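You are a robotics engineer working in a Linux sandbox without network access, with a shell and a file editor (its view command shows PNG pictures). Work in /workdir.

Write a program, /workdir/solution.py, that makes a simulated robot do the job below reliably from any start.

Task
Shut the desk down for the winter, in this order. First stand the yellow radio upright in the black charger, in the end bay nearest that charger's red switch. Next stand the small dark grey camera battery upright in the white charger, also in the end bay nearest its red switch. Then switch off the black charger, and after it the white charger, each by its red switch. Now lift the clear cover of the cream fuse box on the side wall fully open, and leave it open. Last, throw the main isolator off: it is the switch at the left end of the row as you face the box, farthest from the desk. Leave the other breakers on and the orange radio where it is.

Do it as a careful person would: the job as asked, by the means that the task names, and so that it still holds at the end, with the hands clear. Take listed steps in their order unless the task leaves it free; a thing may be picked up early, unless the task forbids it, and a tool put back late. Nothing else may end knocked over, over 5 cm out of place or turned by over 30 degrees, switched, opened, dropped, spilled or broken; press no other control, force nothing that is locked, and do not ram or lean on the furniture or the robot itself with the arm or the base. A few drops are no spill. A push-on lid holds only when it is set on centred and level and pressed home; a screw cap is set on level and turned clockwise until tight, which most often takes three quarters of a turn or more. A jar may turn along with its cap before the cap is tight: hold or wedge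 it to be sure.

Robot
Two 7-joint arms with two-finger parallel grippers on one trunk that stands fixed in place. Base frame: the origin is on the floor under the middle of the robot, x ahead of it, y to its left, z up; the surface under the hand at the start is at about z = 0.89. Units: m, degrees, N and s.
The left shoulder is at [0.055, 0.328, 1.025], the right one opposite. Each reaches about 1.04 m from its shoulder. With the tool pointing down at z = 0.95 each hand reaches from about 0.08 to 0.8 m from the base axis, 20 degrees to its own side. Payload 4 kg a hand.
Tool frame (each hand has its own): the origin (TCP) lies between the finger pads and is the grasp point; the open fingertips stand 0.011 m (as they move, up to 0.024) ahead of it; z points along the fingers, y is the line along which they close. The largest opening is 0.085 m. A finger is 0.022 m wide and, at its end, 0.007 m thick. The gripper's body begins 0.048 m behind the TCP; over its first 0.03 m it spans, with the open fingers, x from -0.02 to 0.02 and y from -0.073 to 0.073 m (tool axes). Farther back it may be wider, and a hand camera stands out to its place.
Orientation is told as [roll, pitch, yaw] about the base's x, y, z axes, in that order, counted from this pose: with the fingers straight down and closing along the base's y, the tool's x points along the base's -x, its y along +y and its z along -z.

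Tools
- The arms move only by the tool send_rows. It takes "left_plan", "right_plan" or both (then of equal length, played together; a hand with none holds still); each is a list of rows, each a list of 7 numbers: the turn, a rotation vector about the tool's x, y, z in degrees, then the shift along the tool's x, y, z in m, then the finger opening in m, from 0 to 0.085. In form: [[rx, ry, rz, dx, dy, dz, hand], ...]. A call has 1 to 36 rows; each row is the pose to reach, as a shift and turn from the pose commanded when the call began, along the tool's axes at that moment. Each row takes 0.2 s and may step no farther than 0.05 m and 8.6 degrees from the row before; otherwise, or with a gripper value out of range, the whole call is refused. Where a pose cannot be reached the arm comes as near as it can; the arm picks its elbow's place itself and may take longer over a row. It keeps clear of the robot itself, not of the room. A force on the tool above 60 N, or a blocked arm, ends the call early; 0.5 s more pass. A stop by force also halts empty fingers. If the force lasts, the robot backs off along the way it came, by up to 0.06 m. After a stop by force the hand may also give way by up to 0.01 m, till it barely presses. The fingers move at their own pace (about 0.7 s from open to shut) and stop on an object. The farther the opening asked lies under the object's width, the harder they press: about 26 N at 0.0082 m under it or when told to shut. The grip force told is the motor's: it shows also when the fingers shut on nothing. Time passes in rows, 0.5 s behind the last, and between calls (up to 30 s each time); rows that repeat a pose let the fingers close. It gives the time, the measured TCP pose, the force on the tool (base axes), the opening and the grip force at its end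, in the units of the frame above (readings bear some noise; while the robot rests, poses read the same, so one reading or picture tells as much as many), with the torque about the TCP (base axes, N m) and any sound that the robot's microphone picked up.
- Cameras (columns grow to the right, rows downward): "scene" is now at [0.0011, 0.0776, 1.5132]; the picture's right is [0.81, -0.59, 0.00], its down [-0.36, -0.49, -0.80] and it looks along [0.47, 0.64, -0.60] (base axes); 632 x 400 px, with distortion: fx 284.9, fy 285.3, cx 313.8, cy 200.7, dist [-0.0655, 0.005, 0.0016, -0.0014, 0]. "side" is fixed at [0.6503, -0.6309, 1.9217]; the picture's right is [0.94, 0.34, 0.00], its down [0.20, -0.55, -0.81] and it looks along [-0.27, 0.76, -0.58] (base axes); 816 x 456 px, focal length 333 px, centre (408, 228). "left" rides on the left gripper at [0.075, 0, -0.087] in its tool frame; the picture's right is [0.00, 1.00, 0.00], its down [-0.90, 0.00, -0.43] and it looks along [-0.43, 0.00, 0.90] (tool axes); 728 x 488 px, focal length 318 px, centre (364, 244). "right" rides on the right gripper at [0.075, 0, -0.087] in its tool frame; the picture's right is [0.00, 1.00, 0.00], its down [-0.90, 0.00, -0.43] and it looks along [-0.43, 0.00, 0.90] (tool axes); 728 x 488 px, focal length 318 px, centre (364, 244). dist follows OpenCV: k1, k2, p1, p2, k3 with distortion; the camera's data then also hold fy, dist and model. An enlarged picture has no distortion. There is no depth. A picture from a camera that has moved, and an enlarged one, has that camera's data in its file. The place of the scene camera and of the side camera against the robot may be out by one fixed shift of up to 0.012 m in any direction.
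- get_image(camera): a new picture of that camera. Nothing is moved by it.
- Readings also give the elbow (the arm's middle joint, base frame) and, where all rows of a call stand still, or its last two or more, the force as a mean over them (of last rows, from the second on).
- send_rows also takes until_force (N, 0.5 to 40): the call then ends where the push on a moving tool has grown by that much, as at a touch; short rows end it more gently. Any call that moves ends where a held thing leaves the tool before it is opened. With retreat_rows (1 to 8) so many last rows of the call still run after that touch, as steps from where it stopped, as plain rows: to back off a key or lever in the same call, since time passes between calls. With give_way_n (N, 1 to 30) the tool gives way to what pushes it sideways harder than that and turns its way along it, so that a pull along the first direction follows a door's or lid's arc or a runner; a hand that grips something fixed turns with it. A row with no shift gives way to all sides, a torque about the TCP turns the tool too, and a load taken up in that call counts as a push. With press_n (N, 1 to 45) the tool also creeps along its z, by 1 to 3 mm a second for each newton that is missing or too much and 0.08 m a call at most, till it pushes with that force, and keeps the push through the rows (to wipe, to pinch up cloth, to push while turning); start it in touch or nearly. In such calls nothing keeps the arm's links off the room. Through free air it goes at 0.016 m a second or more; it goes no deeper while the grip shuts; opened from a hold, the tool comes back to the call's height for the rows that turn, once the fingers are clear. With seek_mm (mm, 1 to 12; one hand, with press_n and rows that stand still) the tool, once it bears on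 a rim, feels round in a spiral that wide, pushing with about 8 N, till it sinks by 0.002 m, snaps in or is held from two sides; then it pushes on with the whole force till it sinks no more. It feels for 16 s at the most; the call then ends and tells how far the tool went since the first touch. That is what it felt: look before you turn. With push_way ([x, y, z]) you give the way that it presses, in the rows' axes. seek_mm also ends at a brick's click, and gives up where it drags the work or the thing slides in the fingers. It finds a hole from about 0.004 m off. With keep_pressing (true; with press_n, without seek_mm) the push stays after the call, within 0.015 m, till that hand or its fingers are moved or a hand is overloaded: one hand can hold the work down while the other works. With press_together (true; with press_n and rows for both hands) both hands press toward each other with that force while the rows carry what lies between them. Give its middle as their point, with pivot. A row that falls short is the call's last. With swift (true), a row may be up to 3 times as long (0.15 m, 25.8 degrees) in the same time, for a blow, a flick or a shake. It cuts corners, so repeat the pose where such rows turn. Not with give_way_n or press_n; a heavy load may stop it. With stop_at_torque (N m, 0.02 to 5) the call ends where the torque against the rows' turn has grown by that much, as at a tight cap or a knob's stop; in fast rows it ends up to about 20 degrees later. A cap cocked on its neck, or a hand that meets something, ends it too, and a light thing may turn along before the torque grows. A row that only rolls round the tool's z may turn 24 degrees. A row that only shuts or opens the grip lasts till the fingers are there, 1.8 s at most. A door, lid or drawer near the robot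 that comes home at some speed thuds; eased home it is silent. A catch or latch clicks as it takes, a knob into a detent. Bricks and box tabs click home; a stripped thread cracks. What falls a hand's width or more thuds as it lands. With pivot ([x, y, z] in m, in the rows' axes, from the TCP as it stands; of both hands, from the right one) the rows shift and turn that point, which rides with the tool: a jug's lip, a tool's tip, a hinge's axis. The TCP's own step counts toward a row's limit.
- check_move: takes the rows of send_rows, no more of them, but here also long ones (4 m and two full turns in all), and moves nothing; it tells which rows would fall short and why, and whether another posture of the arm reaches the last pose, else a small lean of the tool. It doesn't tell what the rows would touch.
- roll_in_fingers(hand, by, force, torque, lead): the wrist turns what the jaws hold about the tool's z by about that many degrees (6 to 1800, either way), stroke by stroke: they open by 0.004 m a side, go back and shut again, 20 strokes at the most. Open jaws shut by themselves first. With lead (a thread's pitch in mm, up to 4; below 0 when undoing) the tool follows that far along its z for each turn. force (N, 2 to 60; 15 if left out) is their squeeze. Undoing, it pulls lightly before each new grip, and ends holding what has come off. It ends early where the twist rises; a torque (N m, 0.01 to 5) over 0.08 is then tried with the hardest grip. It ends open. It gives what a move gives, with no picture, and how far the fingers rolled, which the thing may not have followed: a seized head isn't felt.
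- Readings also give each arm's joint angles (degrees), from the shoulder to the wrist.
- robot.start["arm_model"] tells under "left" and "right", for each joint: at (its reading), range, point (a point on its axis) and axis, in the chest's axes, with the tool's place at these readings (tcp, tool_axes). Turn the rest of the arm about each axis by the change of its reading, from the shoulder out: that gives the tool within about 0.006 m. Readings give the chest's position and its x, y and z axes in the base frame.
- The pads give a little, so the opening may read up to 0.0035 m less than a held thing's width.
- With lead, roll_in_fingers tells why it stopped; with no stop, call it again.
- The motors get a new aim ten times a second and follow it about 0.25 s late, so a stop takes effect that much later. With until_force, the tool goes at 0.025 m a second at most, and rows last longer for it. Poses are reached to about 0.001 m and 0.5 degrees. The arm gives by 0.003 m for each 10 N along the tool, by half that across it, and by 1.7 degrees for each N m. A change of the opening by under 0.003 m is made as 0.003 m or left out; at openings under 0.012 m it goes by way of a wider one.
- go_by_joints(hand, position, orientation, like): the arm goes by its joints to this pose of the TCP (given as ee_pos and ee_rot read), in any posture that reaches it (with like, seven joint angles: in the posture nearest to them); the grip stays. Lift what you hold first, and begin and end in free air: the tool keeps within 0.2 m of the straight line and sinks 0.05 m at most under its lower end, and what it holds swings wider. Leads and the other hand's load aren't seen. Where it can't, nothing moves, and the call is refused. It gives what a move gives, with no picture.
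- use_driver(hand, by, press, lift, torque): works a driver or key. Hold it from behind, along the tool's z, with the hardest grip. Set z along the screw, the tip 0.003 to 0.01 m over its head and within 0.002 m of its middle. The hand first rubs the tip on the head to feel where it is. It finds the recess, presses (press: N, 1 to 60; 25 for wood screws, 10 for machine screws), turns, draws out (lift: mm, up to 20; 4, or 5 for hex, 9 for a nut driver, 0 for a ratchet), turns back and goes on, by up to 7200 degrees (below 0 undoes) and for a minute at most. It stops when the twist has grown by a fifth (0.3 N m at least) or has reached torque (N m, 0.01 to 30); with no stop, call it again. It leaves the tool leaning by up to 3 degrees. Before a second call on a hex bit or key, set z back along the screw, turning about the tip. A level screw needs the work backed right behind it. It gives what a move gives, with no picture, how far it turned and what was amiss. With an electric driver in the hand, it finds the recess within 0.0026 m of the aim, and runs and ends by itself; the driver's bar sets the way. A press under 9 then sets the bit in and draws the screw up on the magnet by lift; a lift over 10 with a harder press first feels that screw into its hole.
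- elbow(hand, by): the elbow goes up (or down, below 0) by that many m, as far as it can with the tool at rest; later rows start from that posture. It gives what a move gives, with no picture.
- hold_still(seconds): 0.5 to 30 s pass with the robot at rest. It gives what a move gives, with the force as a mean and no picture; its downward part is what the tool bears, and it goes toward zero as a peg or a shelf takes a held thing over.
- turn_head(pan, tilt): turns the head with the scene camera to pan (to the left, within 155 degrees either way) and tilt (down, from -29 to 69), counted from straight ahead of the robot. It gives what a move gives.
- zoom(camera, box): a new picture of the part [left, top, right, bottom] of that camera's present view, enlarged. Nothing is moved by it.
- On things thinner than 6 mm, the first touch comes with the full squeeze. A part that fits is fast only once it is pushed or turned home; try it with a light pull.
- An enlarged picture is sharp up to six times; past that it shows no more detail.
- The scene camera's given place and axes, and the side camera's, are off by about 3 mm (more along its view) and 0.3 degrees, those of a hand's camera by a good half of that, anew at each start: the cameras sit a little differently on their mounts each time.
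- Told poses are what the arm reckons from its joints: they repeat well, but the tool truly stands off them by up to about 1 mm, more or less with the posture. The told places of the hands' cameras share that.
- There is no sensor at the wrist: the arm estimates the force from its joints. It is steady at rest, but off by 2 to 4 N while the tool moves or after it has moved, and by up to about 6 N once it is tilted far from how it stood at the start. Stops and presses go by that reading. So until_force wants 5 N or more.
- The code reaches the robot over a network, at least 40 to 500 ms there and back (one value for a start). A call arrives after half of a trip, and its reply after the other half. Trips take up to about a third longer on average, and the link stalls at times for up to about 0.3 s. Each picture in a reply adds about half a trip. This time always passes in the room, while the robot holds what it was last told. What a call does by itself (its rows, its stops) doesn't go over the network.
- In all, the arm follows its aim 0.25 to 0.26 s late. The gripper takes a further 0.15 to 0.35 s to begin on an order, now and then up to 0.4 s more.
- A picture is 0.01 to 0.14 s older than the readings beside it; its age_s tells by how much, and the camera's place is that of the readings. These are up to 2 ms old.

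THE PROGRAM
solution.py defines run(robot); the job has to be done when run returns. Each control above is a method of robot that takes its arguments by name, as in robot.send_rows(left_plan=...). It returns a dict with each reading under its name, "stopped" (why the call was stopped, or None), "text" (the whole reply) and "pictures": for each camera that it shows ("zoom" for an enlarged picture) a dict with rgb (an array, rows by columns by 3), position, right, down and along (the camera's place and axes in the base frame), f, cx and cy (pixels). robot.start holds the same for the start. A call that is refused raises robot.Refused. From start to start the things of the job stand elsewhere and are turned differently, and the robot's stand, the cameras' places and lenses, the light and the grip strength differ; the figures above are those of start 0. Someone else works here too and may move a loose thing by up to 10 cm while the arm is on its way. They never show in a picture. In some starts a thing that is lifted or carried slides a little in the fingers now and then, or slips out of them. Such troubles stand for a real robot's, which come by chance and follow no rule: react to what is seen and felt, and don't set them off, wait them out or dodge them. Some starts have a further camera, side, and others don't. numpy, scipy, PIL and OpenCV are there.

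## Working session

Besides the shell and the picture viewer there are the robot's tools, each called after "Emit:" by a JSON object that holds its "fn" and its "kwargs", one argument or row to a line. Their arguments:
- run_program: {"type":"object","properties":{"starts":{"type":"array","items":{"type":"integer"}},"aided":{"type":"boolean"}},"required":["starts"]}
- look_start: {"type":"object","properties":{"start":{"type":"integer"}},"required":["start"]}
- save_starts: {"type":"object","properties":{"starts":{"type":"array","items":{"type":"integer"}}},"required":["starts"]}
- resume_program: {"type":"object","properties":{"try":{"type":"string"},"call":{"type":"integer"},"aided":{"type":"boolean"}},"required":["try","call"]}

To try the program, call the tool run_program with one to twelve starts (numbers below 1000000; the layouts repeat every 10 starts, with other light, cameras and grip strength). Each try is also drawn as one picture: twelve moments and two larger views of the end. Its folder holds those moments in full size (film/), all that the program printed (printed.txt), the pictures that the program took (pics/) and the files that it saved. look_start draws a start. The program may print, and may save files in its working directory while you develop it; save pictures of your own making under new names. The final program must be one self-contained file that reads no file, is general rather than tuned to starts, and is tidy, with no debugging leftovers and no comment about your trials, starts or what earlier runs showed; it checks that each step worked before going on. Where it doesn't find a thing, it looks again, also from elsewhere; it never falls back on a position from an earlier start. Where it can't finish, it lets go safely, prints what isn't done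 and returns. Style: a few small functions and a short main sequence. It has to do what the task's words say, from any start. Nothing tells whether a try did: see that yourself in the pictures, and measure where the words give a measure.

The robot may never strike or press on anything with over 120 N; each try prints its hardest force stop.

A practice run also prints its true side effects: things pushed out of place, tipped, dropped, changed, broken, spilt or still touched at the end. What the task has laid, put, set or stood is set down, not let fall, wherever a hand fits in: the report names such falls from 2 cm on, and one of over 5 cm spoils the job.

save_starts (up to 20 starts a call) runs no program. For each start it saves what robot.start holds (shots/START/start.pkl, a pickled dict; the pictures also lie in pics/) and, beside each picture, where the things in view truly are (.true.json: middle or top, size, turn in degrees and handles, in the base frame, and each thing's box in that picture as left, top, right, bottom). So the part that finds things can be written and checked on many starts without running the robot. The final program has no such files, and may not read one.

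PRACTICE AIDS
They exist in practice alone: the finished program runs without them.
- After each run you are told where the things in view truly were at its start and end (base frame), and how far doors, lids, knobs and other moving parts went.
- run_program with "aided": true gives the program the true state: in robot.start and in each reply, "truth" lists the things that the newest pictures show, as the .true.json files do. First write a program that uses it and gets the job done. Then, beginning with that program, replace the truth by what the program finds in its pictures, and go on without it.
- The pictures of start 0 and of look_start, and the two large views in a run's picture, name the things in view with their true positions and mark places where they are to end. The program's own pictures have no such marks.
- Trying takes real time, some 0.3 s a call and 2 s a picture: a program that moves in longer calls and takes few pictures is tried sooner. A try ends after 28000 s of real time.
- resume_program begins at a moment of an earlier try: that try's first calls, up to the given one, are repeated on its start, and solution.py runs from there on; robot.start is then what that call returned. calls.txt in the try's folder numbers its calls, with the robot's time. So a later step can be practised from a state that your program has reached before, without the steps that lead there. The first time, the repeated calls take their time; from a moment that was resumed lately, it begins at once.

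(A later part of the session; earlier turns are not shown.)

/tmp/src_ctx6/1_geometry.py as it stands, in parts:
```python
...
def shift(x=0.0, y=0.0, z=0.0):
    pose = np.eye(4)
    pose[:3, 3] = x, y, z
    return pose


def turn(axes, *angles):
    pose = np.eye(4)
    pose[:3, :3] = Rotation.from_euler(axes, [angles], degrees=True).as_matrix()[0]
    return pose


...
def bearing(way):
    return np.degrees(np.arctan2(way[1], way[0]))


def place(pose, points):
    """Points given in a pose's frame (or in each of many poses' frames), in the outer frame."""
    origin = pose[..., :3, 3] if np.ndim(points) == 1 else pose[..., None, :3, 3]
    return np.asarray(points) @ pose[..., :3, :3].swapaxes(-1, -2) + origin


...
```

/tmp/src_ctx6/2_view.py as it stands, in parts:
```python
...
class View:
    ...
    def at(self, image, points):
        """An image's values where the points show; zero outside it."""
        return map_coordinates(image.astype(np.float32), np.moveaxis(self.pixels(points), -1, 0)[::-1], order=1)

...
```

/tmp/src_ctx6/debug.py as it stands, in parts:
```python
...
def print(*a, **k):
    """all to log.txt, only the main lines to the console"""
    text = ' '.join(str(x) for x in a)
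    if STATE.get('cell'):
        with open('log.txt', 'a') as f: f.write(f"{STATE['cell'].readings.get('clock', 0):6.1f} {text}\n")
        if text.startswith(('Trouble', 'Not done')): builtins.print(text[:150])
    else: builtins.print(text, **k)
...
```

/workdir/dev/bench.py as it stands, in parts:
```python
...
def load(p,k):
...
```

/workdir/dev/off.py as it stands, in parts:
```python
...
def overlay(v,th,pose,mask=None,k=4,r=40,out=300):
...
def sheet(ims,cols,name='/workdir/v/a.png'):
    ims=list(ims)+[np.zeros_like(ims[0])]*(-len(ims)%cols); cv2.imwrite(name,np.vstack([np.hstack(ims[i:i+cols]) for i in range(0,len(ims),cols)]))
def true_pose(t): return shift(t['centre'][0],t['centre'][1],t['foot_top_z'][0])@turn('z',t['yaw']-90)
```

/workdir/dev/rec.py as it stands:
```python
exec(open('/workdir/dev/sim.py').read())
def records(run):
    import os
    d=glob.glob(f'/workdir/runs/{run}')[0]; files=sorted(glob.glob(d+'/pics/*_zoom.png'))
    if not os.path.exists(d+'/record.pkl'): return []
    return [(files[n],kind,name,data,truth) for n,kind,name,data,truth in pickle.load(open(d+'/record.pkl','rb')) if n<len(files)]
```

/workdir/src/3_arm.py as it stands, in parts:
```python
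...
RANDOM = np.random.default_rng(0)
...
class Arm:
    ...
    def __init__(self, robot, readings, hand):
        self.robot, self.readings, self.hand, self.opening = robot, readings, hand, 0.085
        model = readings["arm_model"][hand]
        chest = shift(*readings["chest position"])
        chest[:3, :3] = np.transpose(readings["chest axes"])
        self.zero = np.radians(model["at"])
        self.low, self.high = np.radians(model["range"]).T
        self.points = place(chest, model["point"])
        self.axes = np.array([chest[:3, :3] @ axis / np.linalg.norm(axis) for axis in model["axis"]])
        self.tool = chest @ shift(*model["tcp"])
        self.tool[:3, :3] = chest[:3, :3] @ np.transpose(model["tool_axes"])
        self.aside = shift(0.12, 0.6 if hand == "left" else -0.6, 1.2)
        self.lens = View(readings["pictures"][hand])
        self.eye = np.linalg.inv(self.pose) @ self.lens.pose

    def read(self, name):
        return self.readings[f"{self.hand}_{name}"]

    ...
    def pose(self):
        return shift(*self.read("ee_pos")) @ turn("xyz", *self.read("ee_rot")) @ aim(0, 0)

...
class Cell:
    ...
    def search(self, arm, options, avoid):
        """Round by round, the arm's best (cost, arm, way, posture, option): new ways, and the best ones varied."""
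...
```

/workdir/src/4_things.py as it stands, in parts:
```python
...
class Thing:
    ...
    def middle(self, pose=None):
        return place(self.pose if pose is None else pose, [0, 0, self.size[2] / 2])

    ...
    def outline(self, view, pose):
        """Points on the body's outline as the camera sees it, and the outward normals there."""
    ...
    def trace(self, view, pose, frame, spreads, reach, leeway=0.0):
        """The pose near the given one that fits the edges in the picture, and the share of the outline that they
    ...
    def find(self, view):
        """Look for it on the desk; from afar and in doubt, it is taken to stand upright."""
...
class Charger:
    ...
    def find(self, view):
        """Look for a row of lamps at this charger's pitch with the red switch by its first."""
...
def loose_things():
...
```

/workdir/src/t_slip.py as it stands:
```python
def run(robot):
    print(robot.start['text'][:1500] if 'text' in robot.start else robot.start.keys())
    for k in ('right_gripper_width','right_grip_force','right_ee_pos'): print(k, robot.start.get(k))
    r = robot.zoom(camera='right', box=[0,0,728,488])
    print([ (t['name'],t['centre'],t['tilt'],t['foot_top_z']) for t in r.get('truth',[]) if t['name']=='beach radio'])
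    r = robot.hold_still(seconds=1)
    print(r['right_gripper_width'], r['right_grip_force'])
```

View /workdir/runs/024_start121/film.png

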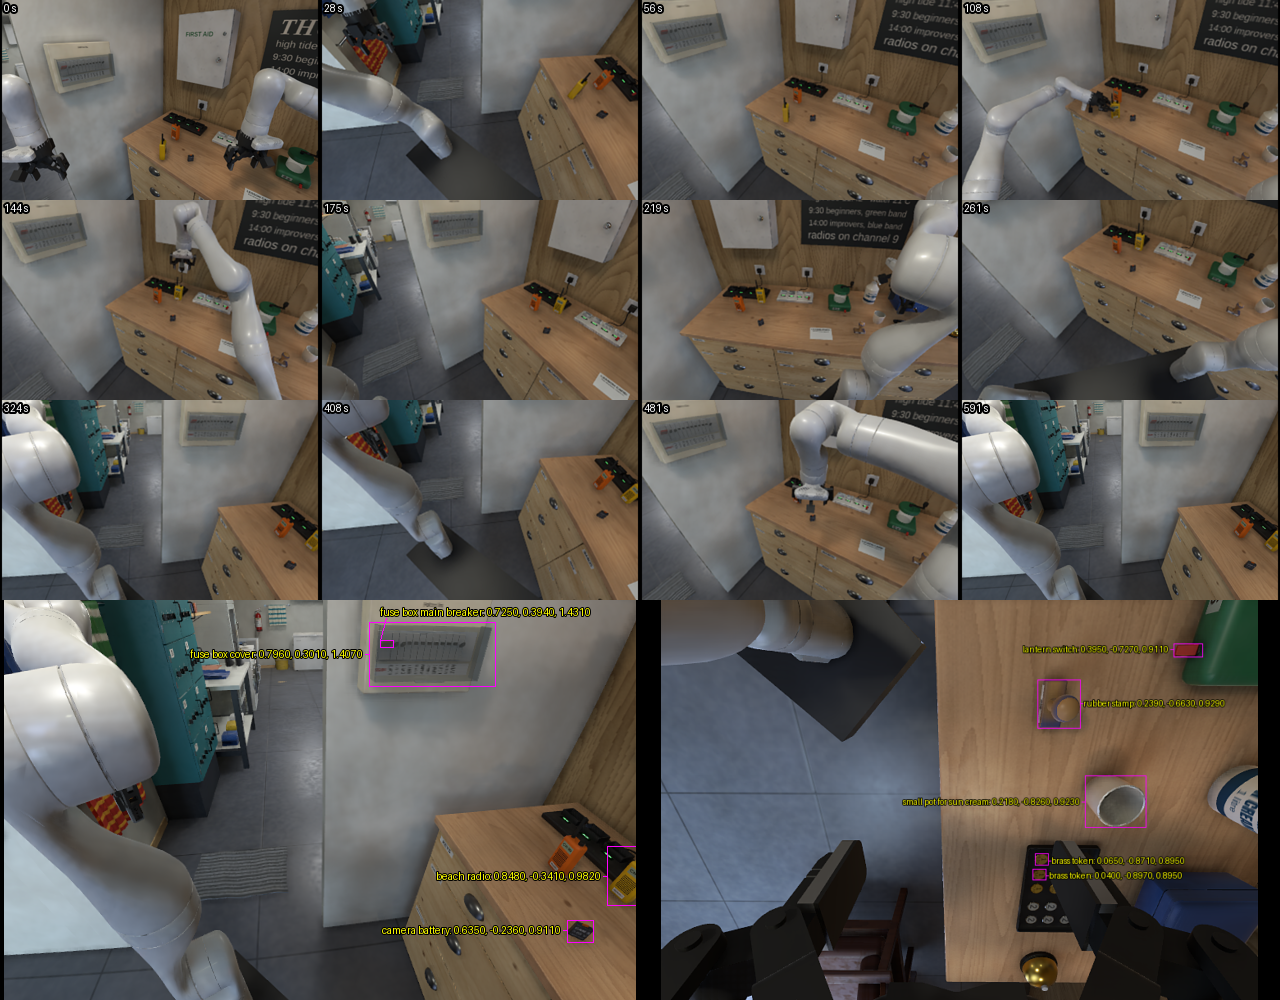

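```bash
cd /workdir && awk '$1>45 && $1<202' runs/024_start114/log.txt | cut -c1-175; grep -h "= black charger err\|= white charger err" runs/024_start1{11,17,19,20}/log.txt | cut -c1-100
```

```text
  53.3    yellow radio: score 0.86 [0.4674 0.2550 0.8900] yaw 67.5 tilt 0.0 [0.86, 0.86, 0.71, 0.38]
  53.3    orange radio: score 0.43 [0.4787 0.5136 0.8900] yaw 88.5 tilt 0.0 [0.43]
  53.3    battery: score 0.38 [0.1585 0.3200 0.8900] yaw 101.3 tilt 0.0 [0.45, 0.38, 0.32, 0.31]
  53.3    plan left e0 cost 0.9 own 0.0/0.0 of 6
  61.8    black charger: 4 lamps, err 0.5 [0.6986 0.4422 0.9146] yaw 90.0 tilt 0.0
  61.8    orange radio: score 0.97 [0.4795 0.5184 0.8900] yaw 82.3 tilt 0.0 [0.97, 0.97, 0.97]
  61.8    battery: score 0.74 [0.5176 0.2983 0.8900] yaw -93.0 tilt 0.0 [0.74]
  61.8       = black charger err [ 0.6 -0.9 -0.4] yaw 0.0 now 50.0
  61.8       = yellow radio err [ 2.6 -5.4  0. ] yaw 3.5 tilt 0.0/0 foot 0.89
  61.8    plan left e0 cost 1.0 own 0.0/0.0 of 8
  67.8    off by [ 7.  0.  6. -0.  0.  0. -1.]
  67.8    waysides 99 6 6 99 5 4 99 99 5 99 99 99 99 99 99 5 7 99 99
  67.8    plan left e1 cost 9.3 own 6.5/6.4 of 354
  91.5    yellow radio: score 0.73 [0.4681 0.2605 0.8900] yaw 63.2 tilt 0.0 [0.73, 0.73]
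  91.5       = yellow radio err [1.2 0.1 0. ] yaw -0.8 tilt 0.0/0 foot 0.89
  93.5    yellow radio: score 0.75 [0.4677 0.2608 0.8900] yaw -115.1 tilt 0.0 [0.75, 0.75]
  93.5       = yellow radio err [0.7 0.1 0. ] yaw 0.9 tilt 0.0/0 foot 0.89
 101.5       = yellow radio err [0.9 0.6 1.1] yaw 0.2 tilt 0.2/0 foot 0.944
 101.5    held 0.92
 101.5       = yellow radio err [ 0.8  3.  -0.8] yaw 0.2 tilt 0.2/0 foot 0.944
 110.3    plan left e1 cost 5.5 own 2.5/1.9 of 44
 123.5    yellow radio: score 0.74 [0.4268 0.3401 0.8900] yaw 50.2 tilt 0.0 [0.74, 0.74]
 123.5       = yellow radio err [-0.2 -0.   0. ] yaw 0.2 tilt 0.0/0 foot 0.89
 125.6    yellow radio: score 0.68 [0.4263 0.3398 0.8900] yaw -133.8 tilt 0.0 [0.68, 0.66]
 125.6       = yellow radio err [-0.4 -0.6  0. ] yaw -3.8 tilt 0.0/0 foot 0.89
 133.4       = yellow radio err [ 0.3 -0.1  0.2] yaw -3.1 tilt 0.4/0 foot 0.969
 133.4    held 0.93
 133.4       = yellow radio err [ 3.  -1.2 -1.6] yaw -3.1 tilt 0.5/0 foot 0.969
 133.4    black charger: 3 lamps, err 2.0 [0.6988 0.4422 0.9141] yaw 89.9 tilt 0.0
 133.4       = black charger err [ 0.7 -0.6 -0.9] yaw -0.1 now 50.0
 137.8    seated 17.2 F [1.9, -0.5, -0.9] off [ 0.  -0.1  0.1  0.5 -0.2 17.3] side 0
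 137.8       = in bay [-1. -0.] yaw 3.0 tilt 1 foot 0.932
 139.6       = yellow radio err [ 2.8 -1.1 -2. ] yaw -3.1 tilt 0.3/1 foot 0.968
 139.6    held 0.93
 139.6       = yellow radio err [ 2.1  0.3 -2.1] yaw -3.1 tilt 0.8/1 foot 0.968
 139.6    black charger: 3 lamps, err 0.1 [0.6992 0.4428 0.9138] yaw 89.9 tilt 0.0
 139.6       = black charger err [ 1.2 -0.1 -1.2] yaw -0.1 now 50.0
 143.9    seated 17.4 F [1.7, -0.4, 0.5] off [ 0.1  0.3 -0.  -3.   1.3 17.4] side 0
 143.9       = in bay [-3. -0.] yaw 2.0 tilt 1 foot 0.933
 145.8       = yellow radio err [ 1.9  0.4 -1.3] yaw -2.1 tilt 0.6/1 foot 0.968
 145.8    held 0.92
 145.8       = yellow radio err [ 1.8 -0.3 -1.2] yaw -2.1 tilt 0.7/1 foot 0.968
 145.8    black charger: 3 lamps, err 0.7 [0.6990 0.4424 0.9143] yaw 89.8 tilt 0.0
 145.8       = black charger err [ 0.9 -0.4 -0.7] yaw -0.2 now 50.0
 150.5    seated 17.0 F [2.5, -0.4, -0.8] off [ 0.1 -0.5  0.1  4.2  0.8 17. ] side 0
 150.5       = in bay [2. 1.] yaw 2.0 tilt 0 foot 0.933
 152.2       = yellow radio err [ 1.7  0.1 -2.1] yaw -1.6 tilt 1.2/1 foot 0.968
 152.2    held 0.88
 152.2       = yellow radio err [ 3.2 -0.5 -2. ] yaw -1.6 tilt 2.2/1 foot 0.968
 152.2    black charger: 3 lamps, err 0.8 [0.6993 0.4424 0.9142] yaw 89.9 tilt 0.0
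 152.2       = black charger err [ 1.3 -0.5 -0.8] yaw -0.1 now 50.0
 156.7    seated 17.6 F [1.8, -0.6, -1.4] off [-0.1  0.   0.2 -0.3 -3.  17.6] side 0
 156.7       = in bay [-2. -2.] yaw 2.0 tilt 1 foot 0.933
 158.4       = yellow radio err [ 3.8 -0.4 -1.2] yaw -1.8 tilt 2.0/1 foot 0.967
 158.4    held 0.90
 158.4       = yellow radio err [ 4.1 -0.2 -1. ] yaw -1.8 tilt 2.2/1 foot 0.967
 158.4    black charger: 3 lamps, err 0.1 [0.6992 0.4424 0.9142] yaw 89.9 tilt 0.0
 158.4       = black charger err [ 1.2 -0.4 -0.8] yaw -0.1 now 50.0
 162.8    seated 18.0 F [1.2, -0.5, 0.3] off [ 0.1 -0.   0.2 -2.8 -2.2 18. ] side 0
 162.8       = in bay [-5. -2.] yaw 2.0 tilt 1 foot 0.933
 164.3       = yellow radio err [ 3.4 -0.8 -1.1] yaw -1.7 tilt 2.1/1 foot 0.966
 164.3    held 0.93
 164.3       = yellow radio err [ 4.1 -0.8 -1.6] yaw -1.7 tilt 2.7/1 foot 0.966
 164.3    black charger: 3 lamps, err 0.7 [0.6986 0.4423 0.9143] yaw 89.8 tilt 0.0
 164.3       = black charger err [ 0.5 -0.5 -0.7] yaw -0.2 now 50.0
 168.9    seated 17.6 F [1.9, 0.9, 1.1] off [-0.1 -0.3  0.1  4.7 -3.2 17.7] side 0
 168.9       = in bay [ 0. -3.] yaw 2.0 tilt 2 foot 0.933
 170.7       = yellow radio err [ 4.5 -1.  -2.3] yaw -2.0 tilt 2.9/1 foot 0.967
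 170.7    held 0.95
 170.7       = yellow radio err [ 4.8 -0.8 -1.9] yaw -2.0 tilt 2.9/1 foot 0.967
 170.7    black charger: 3 lamps, err 0.1 [0.6987 0.4423 0.9146] yaw 89.9 tilt 0.0
 170.7       = black charger err [ 0.6 -0.6 -0.4] yaw -0.1 now 50.0
 175.0    seated 17.3 F [2.1, -1.6, -0.3] off [ 0.4 -0.2 -0.   1.   4.3 17.4] side 0
 175.0       = in bay [-3.  3.] yaw 1.0 tilt 2 foot 0.932
 176.7       = yellow radio err [ 4.8 -0.1 -1.2] yaw -1.6 tilt 3.2/2 foot 0.967
 176.7    held 0.93
 176.7       = yellow radio err [ 4.8  0.4 -0.9] yaw -1.6 tilt 3.6/2 foot 0.967
 176.7    black charger: 3 lamps, err 1.0 [0.6978 0.4419 0.9148] yaw 89.6 tilt 0.0
 176.7       = black charger err [-0.4 -0.7 -0.2] yaw -0.4 now 50.0
 181.0    seated 18.0 F [1.8, 0.2, -0.1] off [ 0.1 -0.1 -0.2 -2.9  3.4 18.1] side 0
 181.0       = in bay [-8.   1.9] yaw 1.0 tilt 2 foot 0.933
 182.6       = yellow radio err [ 4.8  1.3 -0.4] yaw -1.4 tilt 3.7/2 foot 0.965
 182.6    held 0.93
 182.6       = yellow radio err [ 3.2  0.2 -1.5] yaw -1.4 tilt 3.6/2 foot 0.965
 182.6    black charger: 3 lamps, err 1.6 [0.6957 0.4408 0.9158] yaw 89.3 tilt 0.0
 182.6       = black charger err [-2.5 -1.4  0.8] yaw -0.7 now 50.0
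 188.4    seated -2.2 F [2.6, -0.9, 2.7] off [ 0.1 -0.1 -0.4  3.9  2.4 -2.2] side 0
 188.4       = in bay [-2.  2.] yaw 0.0 tilt 2 foot 0.915
 193.0    plan left e0 cost 2.5 own 0.6/0.6 of 9
 199.6    black charger: 2 lamps, err 0.3 [0.6997 0.4437 0.9122] yaw 89.7 tilt 0.0
 199.6    display 178 [0.0031 0.0088 0.    ]
 199.6 Done: stand the yellow radio in the black charger.
 199.6    plan left e0 cost 1.0 own 0.0/0.0 of 8
  50.8       = black charger err [ 2.5 -2.6  1.1] yaw -0.1 now 50.0
 131.8       = black charger err [ 2.3 -5.1  0.8] yaw 0.2 now 50.0
 176.8       = white charger err [ 2.  -1.4  2.1] yaw -0.0 now 50.0
 205.3       = white charger err [ 1.8 -2.1  0.6] yaw -0.0 now 50.0
 230.8       = black charger err [ 2.5 -3.7  0.8] yaw -0.0 now 50.0
 239.0       = black charger err [ 2.5 -3.4  1.3] yaw 0.0 now -0.0
 244.2       = white charger err [ 1.4 -2.7  1.4] yaw -0.1 now 50.0
 252.0       = white charger err [ 2.  -3.   1.1] yaw -0.2 now -0.0
  67.0       = black charger err [1.2 0.9 0.2] yaw -0.0 now 50.0
  94.9       = black charger err [ 0.6 -0.5  0.8] yaw -0.1 now 50.0
 131.5       = white charger err [1.1 0.8 0.5] yaw -0.0 now 50.0
 160.0       = white charger err [ 1.2  0.6 -0.3] yaw -0.0 now 50.0
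 186.0       = black charger err [ 0.7 -0.6  0.5] yaw 0.1 now 50.0
 195.6       = black charger err [ 0.5  0.9 -0.2] yaw -0.2 now -0.0
 201.9       = white charger err [ 0.4 -0.4  0.9] yaw 0.0 now 50.0
 211.2       = white charger err [0.3 0.4 1.2] yaw 0.0 now -0.0
  51.8       = black charger err [0.3 1.9 1.8] yaw 0.1 now 50.0
  76.7       = black charger err [-0.5  1.   0.6] yaw 0.1 now 50.0
 112.9       = white charger err [-0.4  1.5  2.8] yaw 0.1 now 50.0
 158.9       = white charger err [1.2 2.6 0.8] yaw 0.1 now 50.0
 182.8       = white charger err [0.3 1.7 1.1] yaw 0.3 now 50.0
 204.7       = black charger err [-0.9  0.7  2. ] yaw 0.1 now 50.0
 211.7       = black charger err [-0.4  2.1  1.4] yaw -0.0 now -0.0
 218.5       = white charger err [-0.2  0.5  2.1] yaw 0.3 now 50.0
 225.6       = white charger err [0.4 1.7 1.6] yaw 0.2 now -0.0
  39.1       = black charger err [ 0.4 -4.6 -1.8] yaw 0.0 now 50.0
  65.5       = black charger err [ 0.1 -3.6 -2.3] yaw 0.2 now 50.0
 106.7       = white charger err [-1.9 -3.9 -0.6] yaw 0.0 now 50.0
 138.1       = white charger err [-0.3 -2.3 -2.5] yaw 0.3 now 50.0
 161.9       = black charger err [ 0.8 -3.6 -2.2] yaw 0.4 now 50.0
 169.9       = black charger err [ 0.1 -3.9 -1.6] yaw 0.2 now -0.0
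 175.8       = white charger err [-1.6 -3.2 -1.4] yaw 0.1 now 50.0
 184.3       = white charger err [-1.  -3.2 -1.9] yaw -0.1 now -0.0
```

```bash
cd /workdir && cat dev/replay.py | head -50; python3 - <<'EOF'
import glob,re,numpy as np
rows=[]
for f in sorted(glob.glob('/workdir/runs/0[12]*/log.txt')):
    if f[14:17]<'016': continue
    L=open(f).read().split('\n'); 
    for name in ('yellow radio','battery'):
        idx=[i for i,l in enumerate(L) if 'held ' in l and 'Trouble' not in l and name+' err' in L[i-1]]
        for i in idx:
            prev=[l for l in L[max(0,i-6):i] if '= '+name+' err' in l]
            if len(prev)==3 and 'score' in L[i-3]:
                y=[float(re.search(r'yaw (\S+)',l).group(1)) for l in prev]
                rows.append((name,f[14:-8],y))
for name in ('yellow radio','battery'):
    A=np.array([r[2] for r in rows if r[0]==name]); print(name,len(A),'rms',np.sqrt((A**2).mean(0)).round(2),'max',abs(A).max(0))
    print([(r[1],r[2]) for r in rows if r[0]==name and max(map(abs,r[2]))>2])
EOF
```

```text
exec(open('/workdir/dev/rec.py').read())
# replay all finds: prints misses (thing in view by truth) and errors
def rows(run):
    th={t.name:t for t in loose_things()}; seen=set()
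    for f,kind,name,data,truth in records(run):
        if kind!='find' or (f,name) in seen: continue
        seen.add((f,name)); v=pic(f); t=th[name]; t.pose=data[0]; buf=io.StringIO()
        with contextlib.redirect_stdout(buf): ok=t.find(v)
        sc=float(buf.getvalue().split('score ')[1].split()[0]) if 'score' in buf.getvalue() else 0
        n=int(f.split('start')[1].split('/')[0]); O=place(room(n),[.478,.52,.982])
        c=[u for u in truth if u['name']==('camera battery' if name=='battery' else 'beach radio') and (name=='battery' or (dist(u['centre'],O)<.02)==(name=='orange radio'))]
        px=v.pixels(np.array(c[0]['centre'])) if c else None
        inside=c and (px>25).all() and (px<v.size-25).all()
        tag=f.split('/')[3][:3]+'_'+str(n)+'/'+f.split('/')[-1][:3]
        hand=v.origin[2]<1.4
        if ok and c:
            e=(place(t.pose,[0,0,.021 if name=='battery' else .092])-c[0]['centre'])*1000; y=(bearing(t.pose[:3,1])-c[0]['yaw']+90)%180-90
            yield tag,name,'ok' if np.linalg.norm(e)<25 and abs(y)<15 and (t.pose[2,2]>.9)==(c[0].get('tilt',0)<20) else 'WRONG',hand,sc,e,y
        elif ok: yield tag,name,'FALSE',hand,sc,None,None
        elif inside: yield tag,name,'miss',hand,sc,None,None
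        else: yield tag,name,'none',hand,sc,None,None
if __name__=='__main__':
    A=[r for run in sys.argv[1:] for d in sorted(glob.glob('/workdir/runs/'+run)) for r in rows(d.split('/')[-1])]
    for name in('yellow radio','orange radio','battery'):
        for hand in(False,True):
            B=[r for r in A if r[1]==name and r[3]==hand]; ok=[r for r in B if r[2]=='ok']
            if ok: print(name,'hand' if hand else 'head',len(ok),'ok; min score',np.sort([r[4] for r in ok])[:3],'max none',max([r[4] for r in B if r[2]=='none']+[0]),'err rms',np.sqrt(np.mean([r[5]**2 for r in ok],0)).round(1),'yaw max',np.abs([r[6] for r in ok]).max().round(1))
            bad=[f'{r[0]} {r[2]} {r[4]}' for r in B if r[2] not in('ok','none')]
            if bad: print('    ',name,'hand' if hand else 'head','; '.join(bad[:14]),len(bad))
yellow radio 49 rms [1.74 2.21 1.51] max [5.8 6.7 5.9]
[('017_start61', [-1.1, 6.7, 5.9]), ('017_start61', [-4.1, 6.3, 5.9]), ('017_start61', [-4.6, 2.7, 2.9]), ('017_start61', [-2.6, 0.8, 0.3]), ('017_start61', [0.5, -5.2, -3.2]), ('020_start67', [-3.1, 1.1, 0.5]), ('021_start102', [1.5, -3.0, -1.1]), ('021_start103', [1.2, 5.6, 0.0]), ('022_start102', [5.8, 0.1, -0.7]), ('022_start104', [-4.0, -3.6, -0.2]), ('024_start114', [0.2, -3.8, -3.1]), ('024_start117', [-2.5, 0.5, 0.9]), ('024_start121', [-0.1, 5.3, -0.7])]
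battery 33 rms [0.71 0.99 0.62] max [2.1 3.1 2.3]
[('017_start61', [-2.1, -0.0, 0.2]), ('021_start102', [1.6, 3.1, 2.3]), ('022_start102', [0.3, 2.3, -0.7]), ('022_start106', [-0.1, 2.7, 0.4])]
```

```bash
cd /workdir/dev && cat rec.py && cat > t50.py <<'EOF'
exec(open('/workdir/dev/rec.py').read())
# close views of the standing yellow radio -> /tmp/close.pkl
C=[]
for d in sorted(glob.glob('/workdir/runs/0[12]*')):
    if d.split('/')[-1][:3]<'012': continue
    try: R=list(records(d.split('/')[-1]))
    except Exception as e: continue
    seen=set()
    for f,kind,name,data,truth in R:
        if kind!='find' or name!='yellow radio' or f in seen or data[0] is None: continue
        seen.add(f); c=[u for u in truth if u['name']=='beach radio' and dist(u['centre'][:2],data[0][:2,3])<.04 and u.get('tilt',0)<5 and abs(u['foot_top_z'][0]-.89)<.003]
        p=json.load(open(f.replace('.png','')+'.json'))
        if c and dist(p['position'],c[0]['centre'])<.27: C.append((f,data[0],true_pose(c[0])))
pickle.dump(C,open('/tmp/close.pkl','wb')); print(len(C))
EOF
python3 t50.py; cat > t51.py <<'EOF'
exec(open('/workdir/dev/rec.py').read())
C=pickle.load(open('/tmp/close.pkl','rb')); ims=[]; E=[]
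for f,prior,true in C:
    v=pic(f); th=loose_things()[0]; th.pose=prior
    with contextlib.redirect_stdout(io.StringIO()): ok=th.find(v)
    y=(bearing(th.pose[:3,1])-bearing(true[:3,1])+90)%180-90; E.append((y,dist(v.origin,true[:3,3])))
    if abs(y)>3.5 and len(ims)<8:
        r=v.focus*.085/dist(v.origin,th.middle()); a=overlay(v,th,th.pose,r=r,out=400); cv2.putText(a,f'{f[14:26]} {y:.1f}',(5,15),0,.5,(0,255,255),1); ims.append(a)
E=np.array(E); print(len(E),np.sqrt((E[:,0]**2).mean()),(abs(E[:,0])>2).mean()); sheet(ims,4)
EOF
python3 t51.py
```

```text
exec(open('/workdir/dev/sim.py').read())
def records(run):
    import os
    d=glob.glob(f'/workdir/runs/{run}')[0]; files=sorted(glob.glob(d+'/pics/*_zoom.png'))
    if not os.path.exists(d+'/record.pkl'): return []
    return [(files[n],kind,name,data,truth) for n,kind,name,data,truth in pickle.load(open(d+'/record.pkl','rb')) if n<len(files)]
162
162 1.5142991409849167 0.11728395061728394
```

View /workdir/v/a.png

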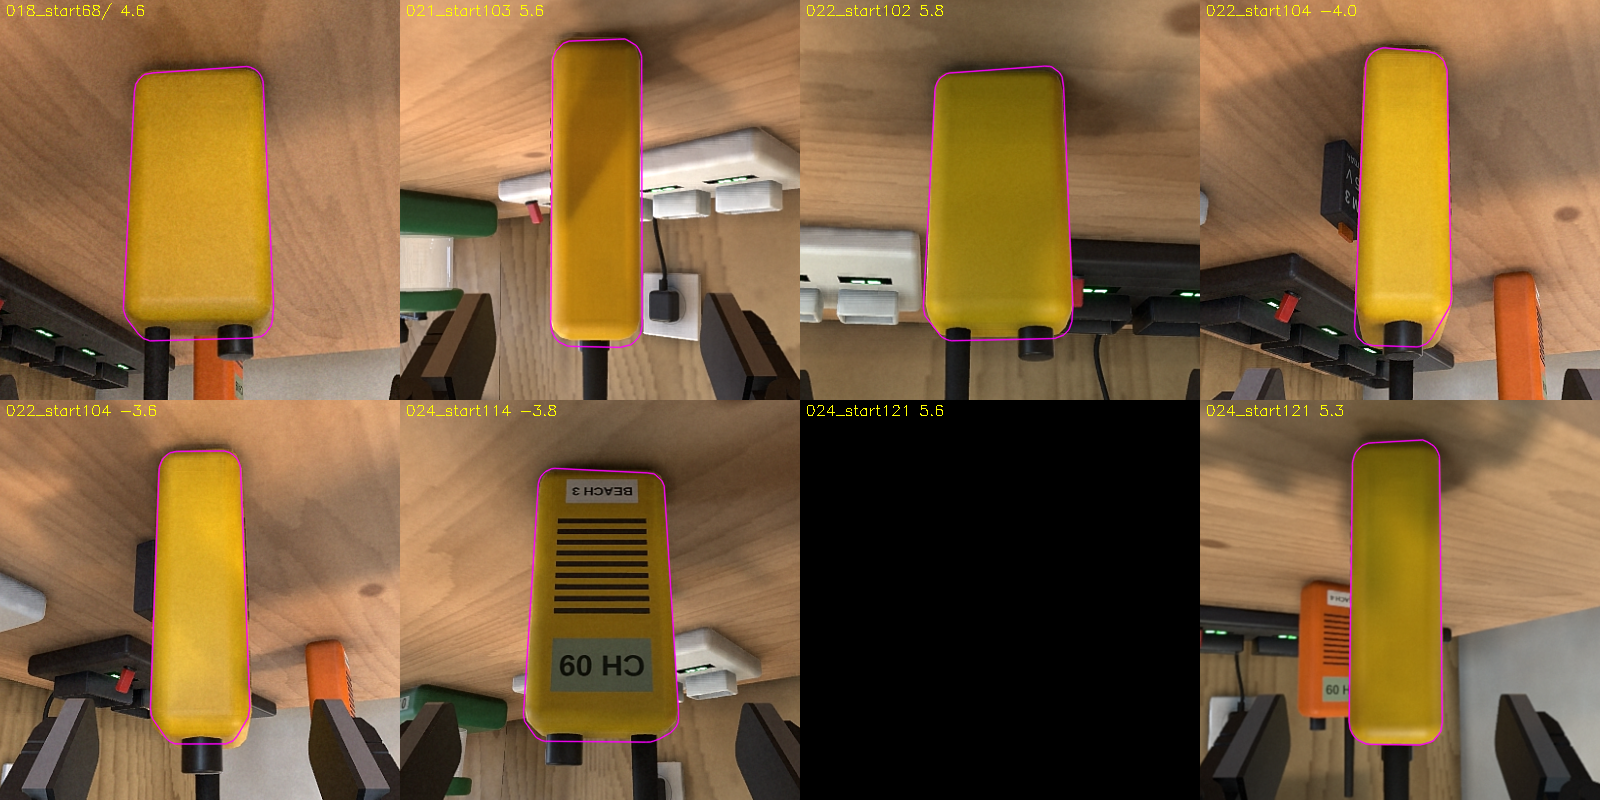

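```bash
cd /workdir/dev && cat > t52.py <<'EOF'
exec(open('/workdir/dev/rec.py').read())
C=pickle.load(open('/tmp/close.pkl','rb')); D=[]
for f,prior,true in C:
    v=pic(f); th=loose_things()[0]; th.pose=prior
    with contextlib.redirect_stdout(io.StringIO()): ok=th.find(v)
    if ok: D.append((f,th.pose,true))
pickle.dump(D,open('/tmp/close2.pkl','wb')); print(len(D))
EOF
python3 t52.py; cat > t53.py <<'EOF'
exec(open('/workdir/dev/rec.py').read())
D=[(pic(f),p,t) for f,p,t in pickle.load(open('/tmp/close2.pkl','rb'))]; th=loose_things()[0]
def ev(name,fn):
    E=[]
    for v,p,true in D:
        q=fn(v,p); y=(bearing(q[:3,1])-bearing(true[:3,1])+90)%180-90
        a=bearing(true[:3,3]-v.origin); e=(th.middle(q)-th.middle(true))@turn('z',a)[:3,:3]*1000
        wide=abs(np.cos(np.radians(a-bearing(true[:3,0]))))>.7
        E.append((y,*e,wide))
    E=np.array(E); W=E[E[:,4]>0]
    print(f'{name:28s} yaw rms {np.sqrt((E[:,0]**2).mean()):.2f} wide({len(W)}) {np.sqrt((W[:,0]**2).mean()):.2f} >2: {(abs(W[:,0])>2).sum()} max {abs(W[:,0]).max():.1f} pos mean {E[:,1:4].mean(0).round(1)} sd {E[:,1:4].std(0).round(1)}',flush=True)
if __name__=='__main__':
  ev('as is',lambda v,p:p)
  for z,lee in product((0,.002,.005),(0.4,1)):
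    ev(f'z {z} leeway {lee}',lambda v,p:th.trace(v,p,shift(*th.middle(p)),[0,0,10,.005,.005,z],.004,lee)[0])
EOF
python3 t53.py
```

```text
158
as is                        yaw rms 1.44 wide(146) 1.26 >2: 13 max 5.8 pos mean [ 0.1 -0.2  0. ] sd [2.3 1.6 0. ]
z 0 leeway 0.4               yaw rms 1.40 wide(146) 1.20 >2: 14 max 4.0 pos mean [ 0.1 -0.2  0. ] sd [2.2 1.6 0. ]
z 0 leeway 1                 yaw rms 1.79 wide(146) 1.59 >2: 15 max 8.7 pos mean [-0.1 -0.2  0. ] sd [2.4 1.6 0. ]
z 0.002 leeway 0.4           yaw rms 1.28 wide(146) 1.06 >2: 9 max 3.8 pos mean [ 0.8 -0.2 -0.6] sd [2.9 1.6 1.5]
z 0.002 leeway 1             yaw rms 1.32 wide(146) 1.01 >2: 6 max 3.8 pos mean [ 0.4 -0.2 -0.4] sd [3.6 1.6 2. ]
z 0.005 leeway 0.4           yaw rms 1.34 wide(146) 1.15 >2: 9 max 5.7 pos mean [ 0.9 -0.2 -0.6] sd [3.  1.6 1.5]
z 0.005 leeway 1             yaw rms 1.29 wide(146) 0.96 >2: 5 max 4.0 pos mean [ 0.6 -0.2 -0.5] sd [4.1 1.6 2.3]
```

```bash
cd /workdir/dev && cat > t54.py <<'EOF'
exec(open('/workdir/dev/t53.py').read().split("if __name__")[0])
import matplotlib; matplotlib.use('Agg'); import matplotlib.pyplot as plt
fig,ax=plt.subplots(1,4,figsize=(18,5))
for v,p,true in D:
    a=bearing(true[:3,3]-v.origin); c=np.cos(np.radians(a-bearing(true[:3,0])))
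    if abs(c)<.9: continue
    if c<0: true=true@turn('z',180)
    q=th.trace(v,true,shift(*th.middle(true)),[0,0,0,.005,.005,.003],.004,0)[0]
    tone,pixel=th.tone(v),dist(v.origin,th.middle(q))/v.focus
    pts,nr=th.outline(v,q); off=np.arange(-.003,.003,pixel/3)
    i,o=(v.at(tone,pts[:,None]+(off+s)[:,None]*nr[:,None]) for s in(-1.5*pixel,1.5*pixel)); f=(i-o)*(o>0); e=off[f.argmax(1)]*1000; own=place(np.linalg.inv(q),pts); n=nr@q[:3,:3]
    for k,(sel,x) in enumerate(((n[:,2]<-.3,own[:,1]),(n[:,2]>.5,own[:,1]),((n[:,1]>.8)&(abs(n[:,2])<.3),own[:,2]),((n[:,1]<-.8)&(abs(n[:,2])<.3),own[:,2]))):
        s=np.argsort(x[sel]); ax[k].plot(x[sel][s]*1000,e[sel][s],'.-',lw=.3,ms=2,alpha=.5)
for a,t in zip(ax,('foot','top','left','right')): a.set_title(t); a.grid()
plt.tight_layout(); plt.savefig('/workdir/v/a.png',dpi=80); print(pixel,v.size)
EOF
python3 t54.py
```

```text
Traceback (most recent call last):
  File "/workdir/dev/t54.py", line 2, in <module>
    import matplotlib; matplotlib.use('Agg'); import matplotlib.pyplot as plt
    ^^^^^^^^^^^^^^^^^
ModuleNotFoundError: No module named 'matplotlib'
```

View /workdir/v/a.png

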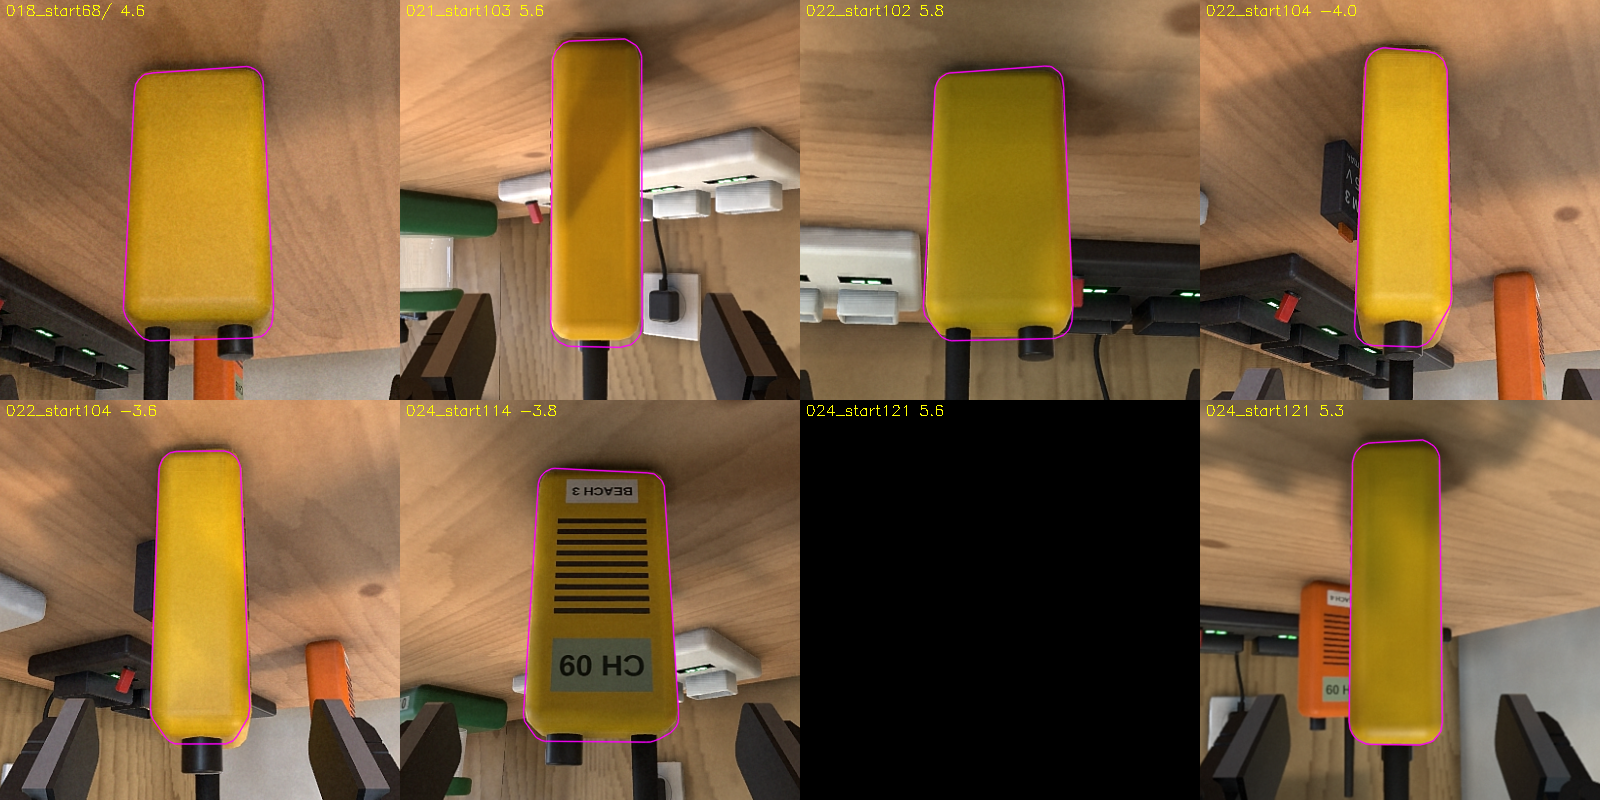

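```bash
cd /workdir/dev && python3 - <<'EOF'
s=open('t54.py').read()
s=s.replace("import matplotlib; matplotlib.use('Agg'); import matplotlib.pyplot as plt\nfig,ax=plt.subplots(1,4,figsize=(18,5))","ax=[np.full((300,350,3),255,np.uint8) for _ in range(4)]; NS=0")
s=s.replace("ax[k].plot(x[sel][s]*1000,e[sel][s],'.-',lw=.3,ms=2,alpha=.5)","X=175+x[sel][s]*6000 if k<2 else x[sel][s]*3000; cv2.polylines(ax[k],[np.c_[X,150-e[sel][s]*48].astype(np.int32)],False,tuple(map(int,RANDOM.integers(0,220,3))),1,cv2.LINE_AA)")
s=s[:s.index("for a,t in zip")]+"""for a,t in zip(ax,('foot','top','left','right')):
    cv2.putText(a,t,(5,15),0,.5,(0,0,0))
    for m in(-2,-1,0,1,2): cv2.line(a,(0,150-48*m),(350,150-48*m),(0,0,0),1)
sheet(ax,4); print(pixel,v.size,len(pts))"""
open('t54.py','w').write(s)
EOF
python3 t54.py
```

```text
0.00040657069575435694 [728 488] 60
```

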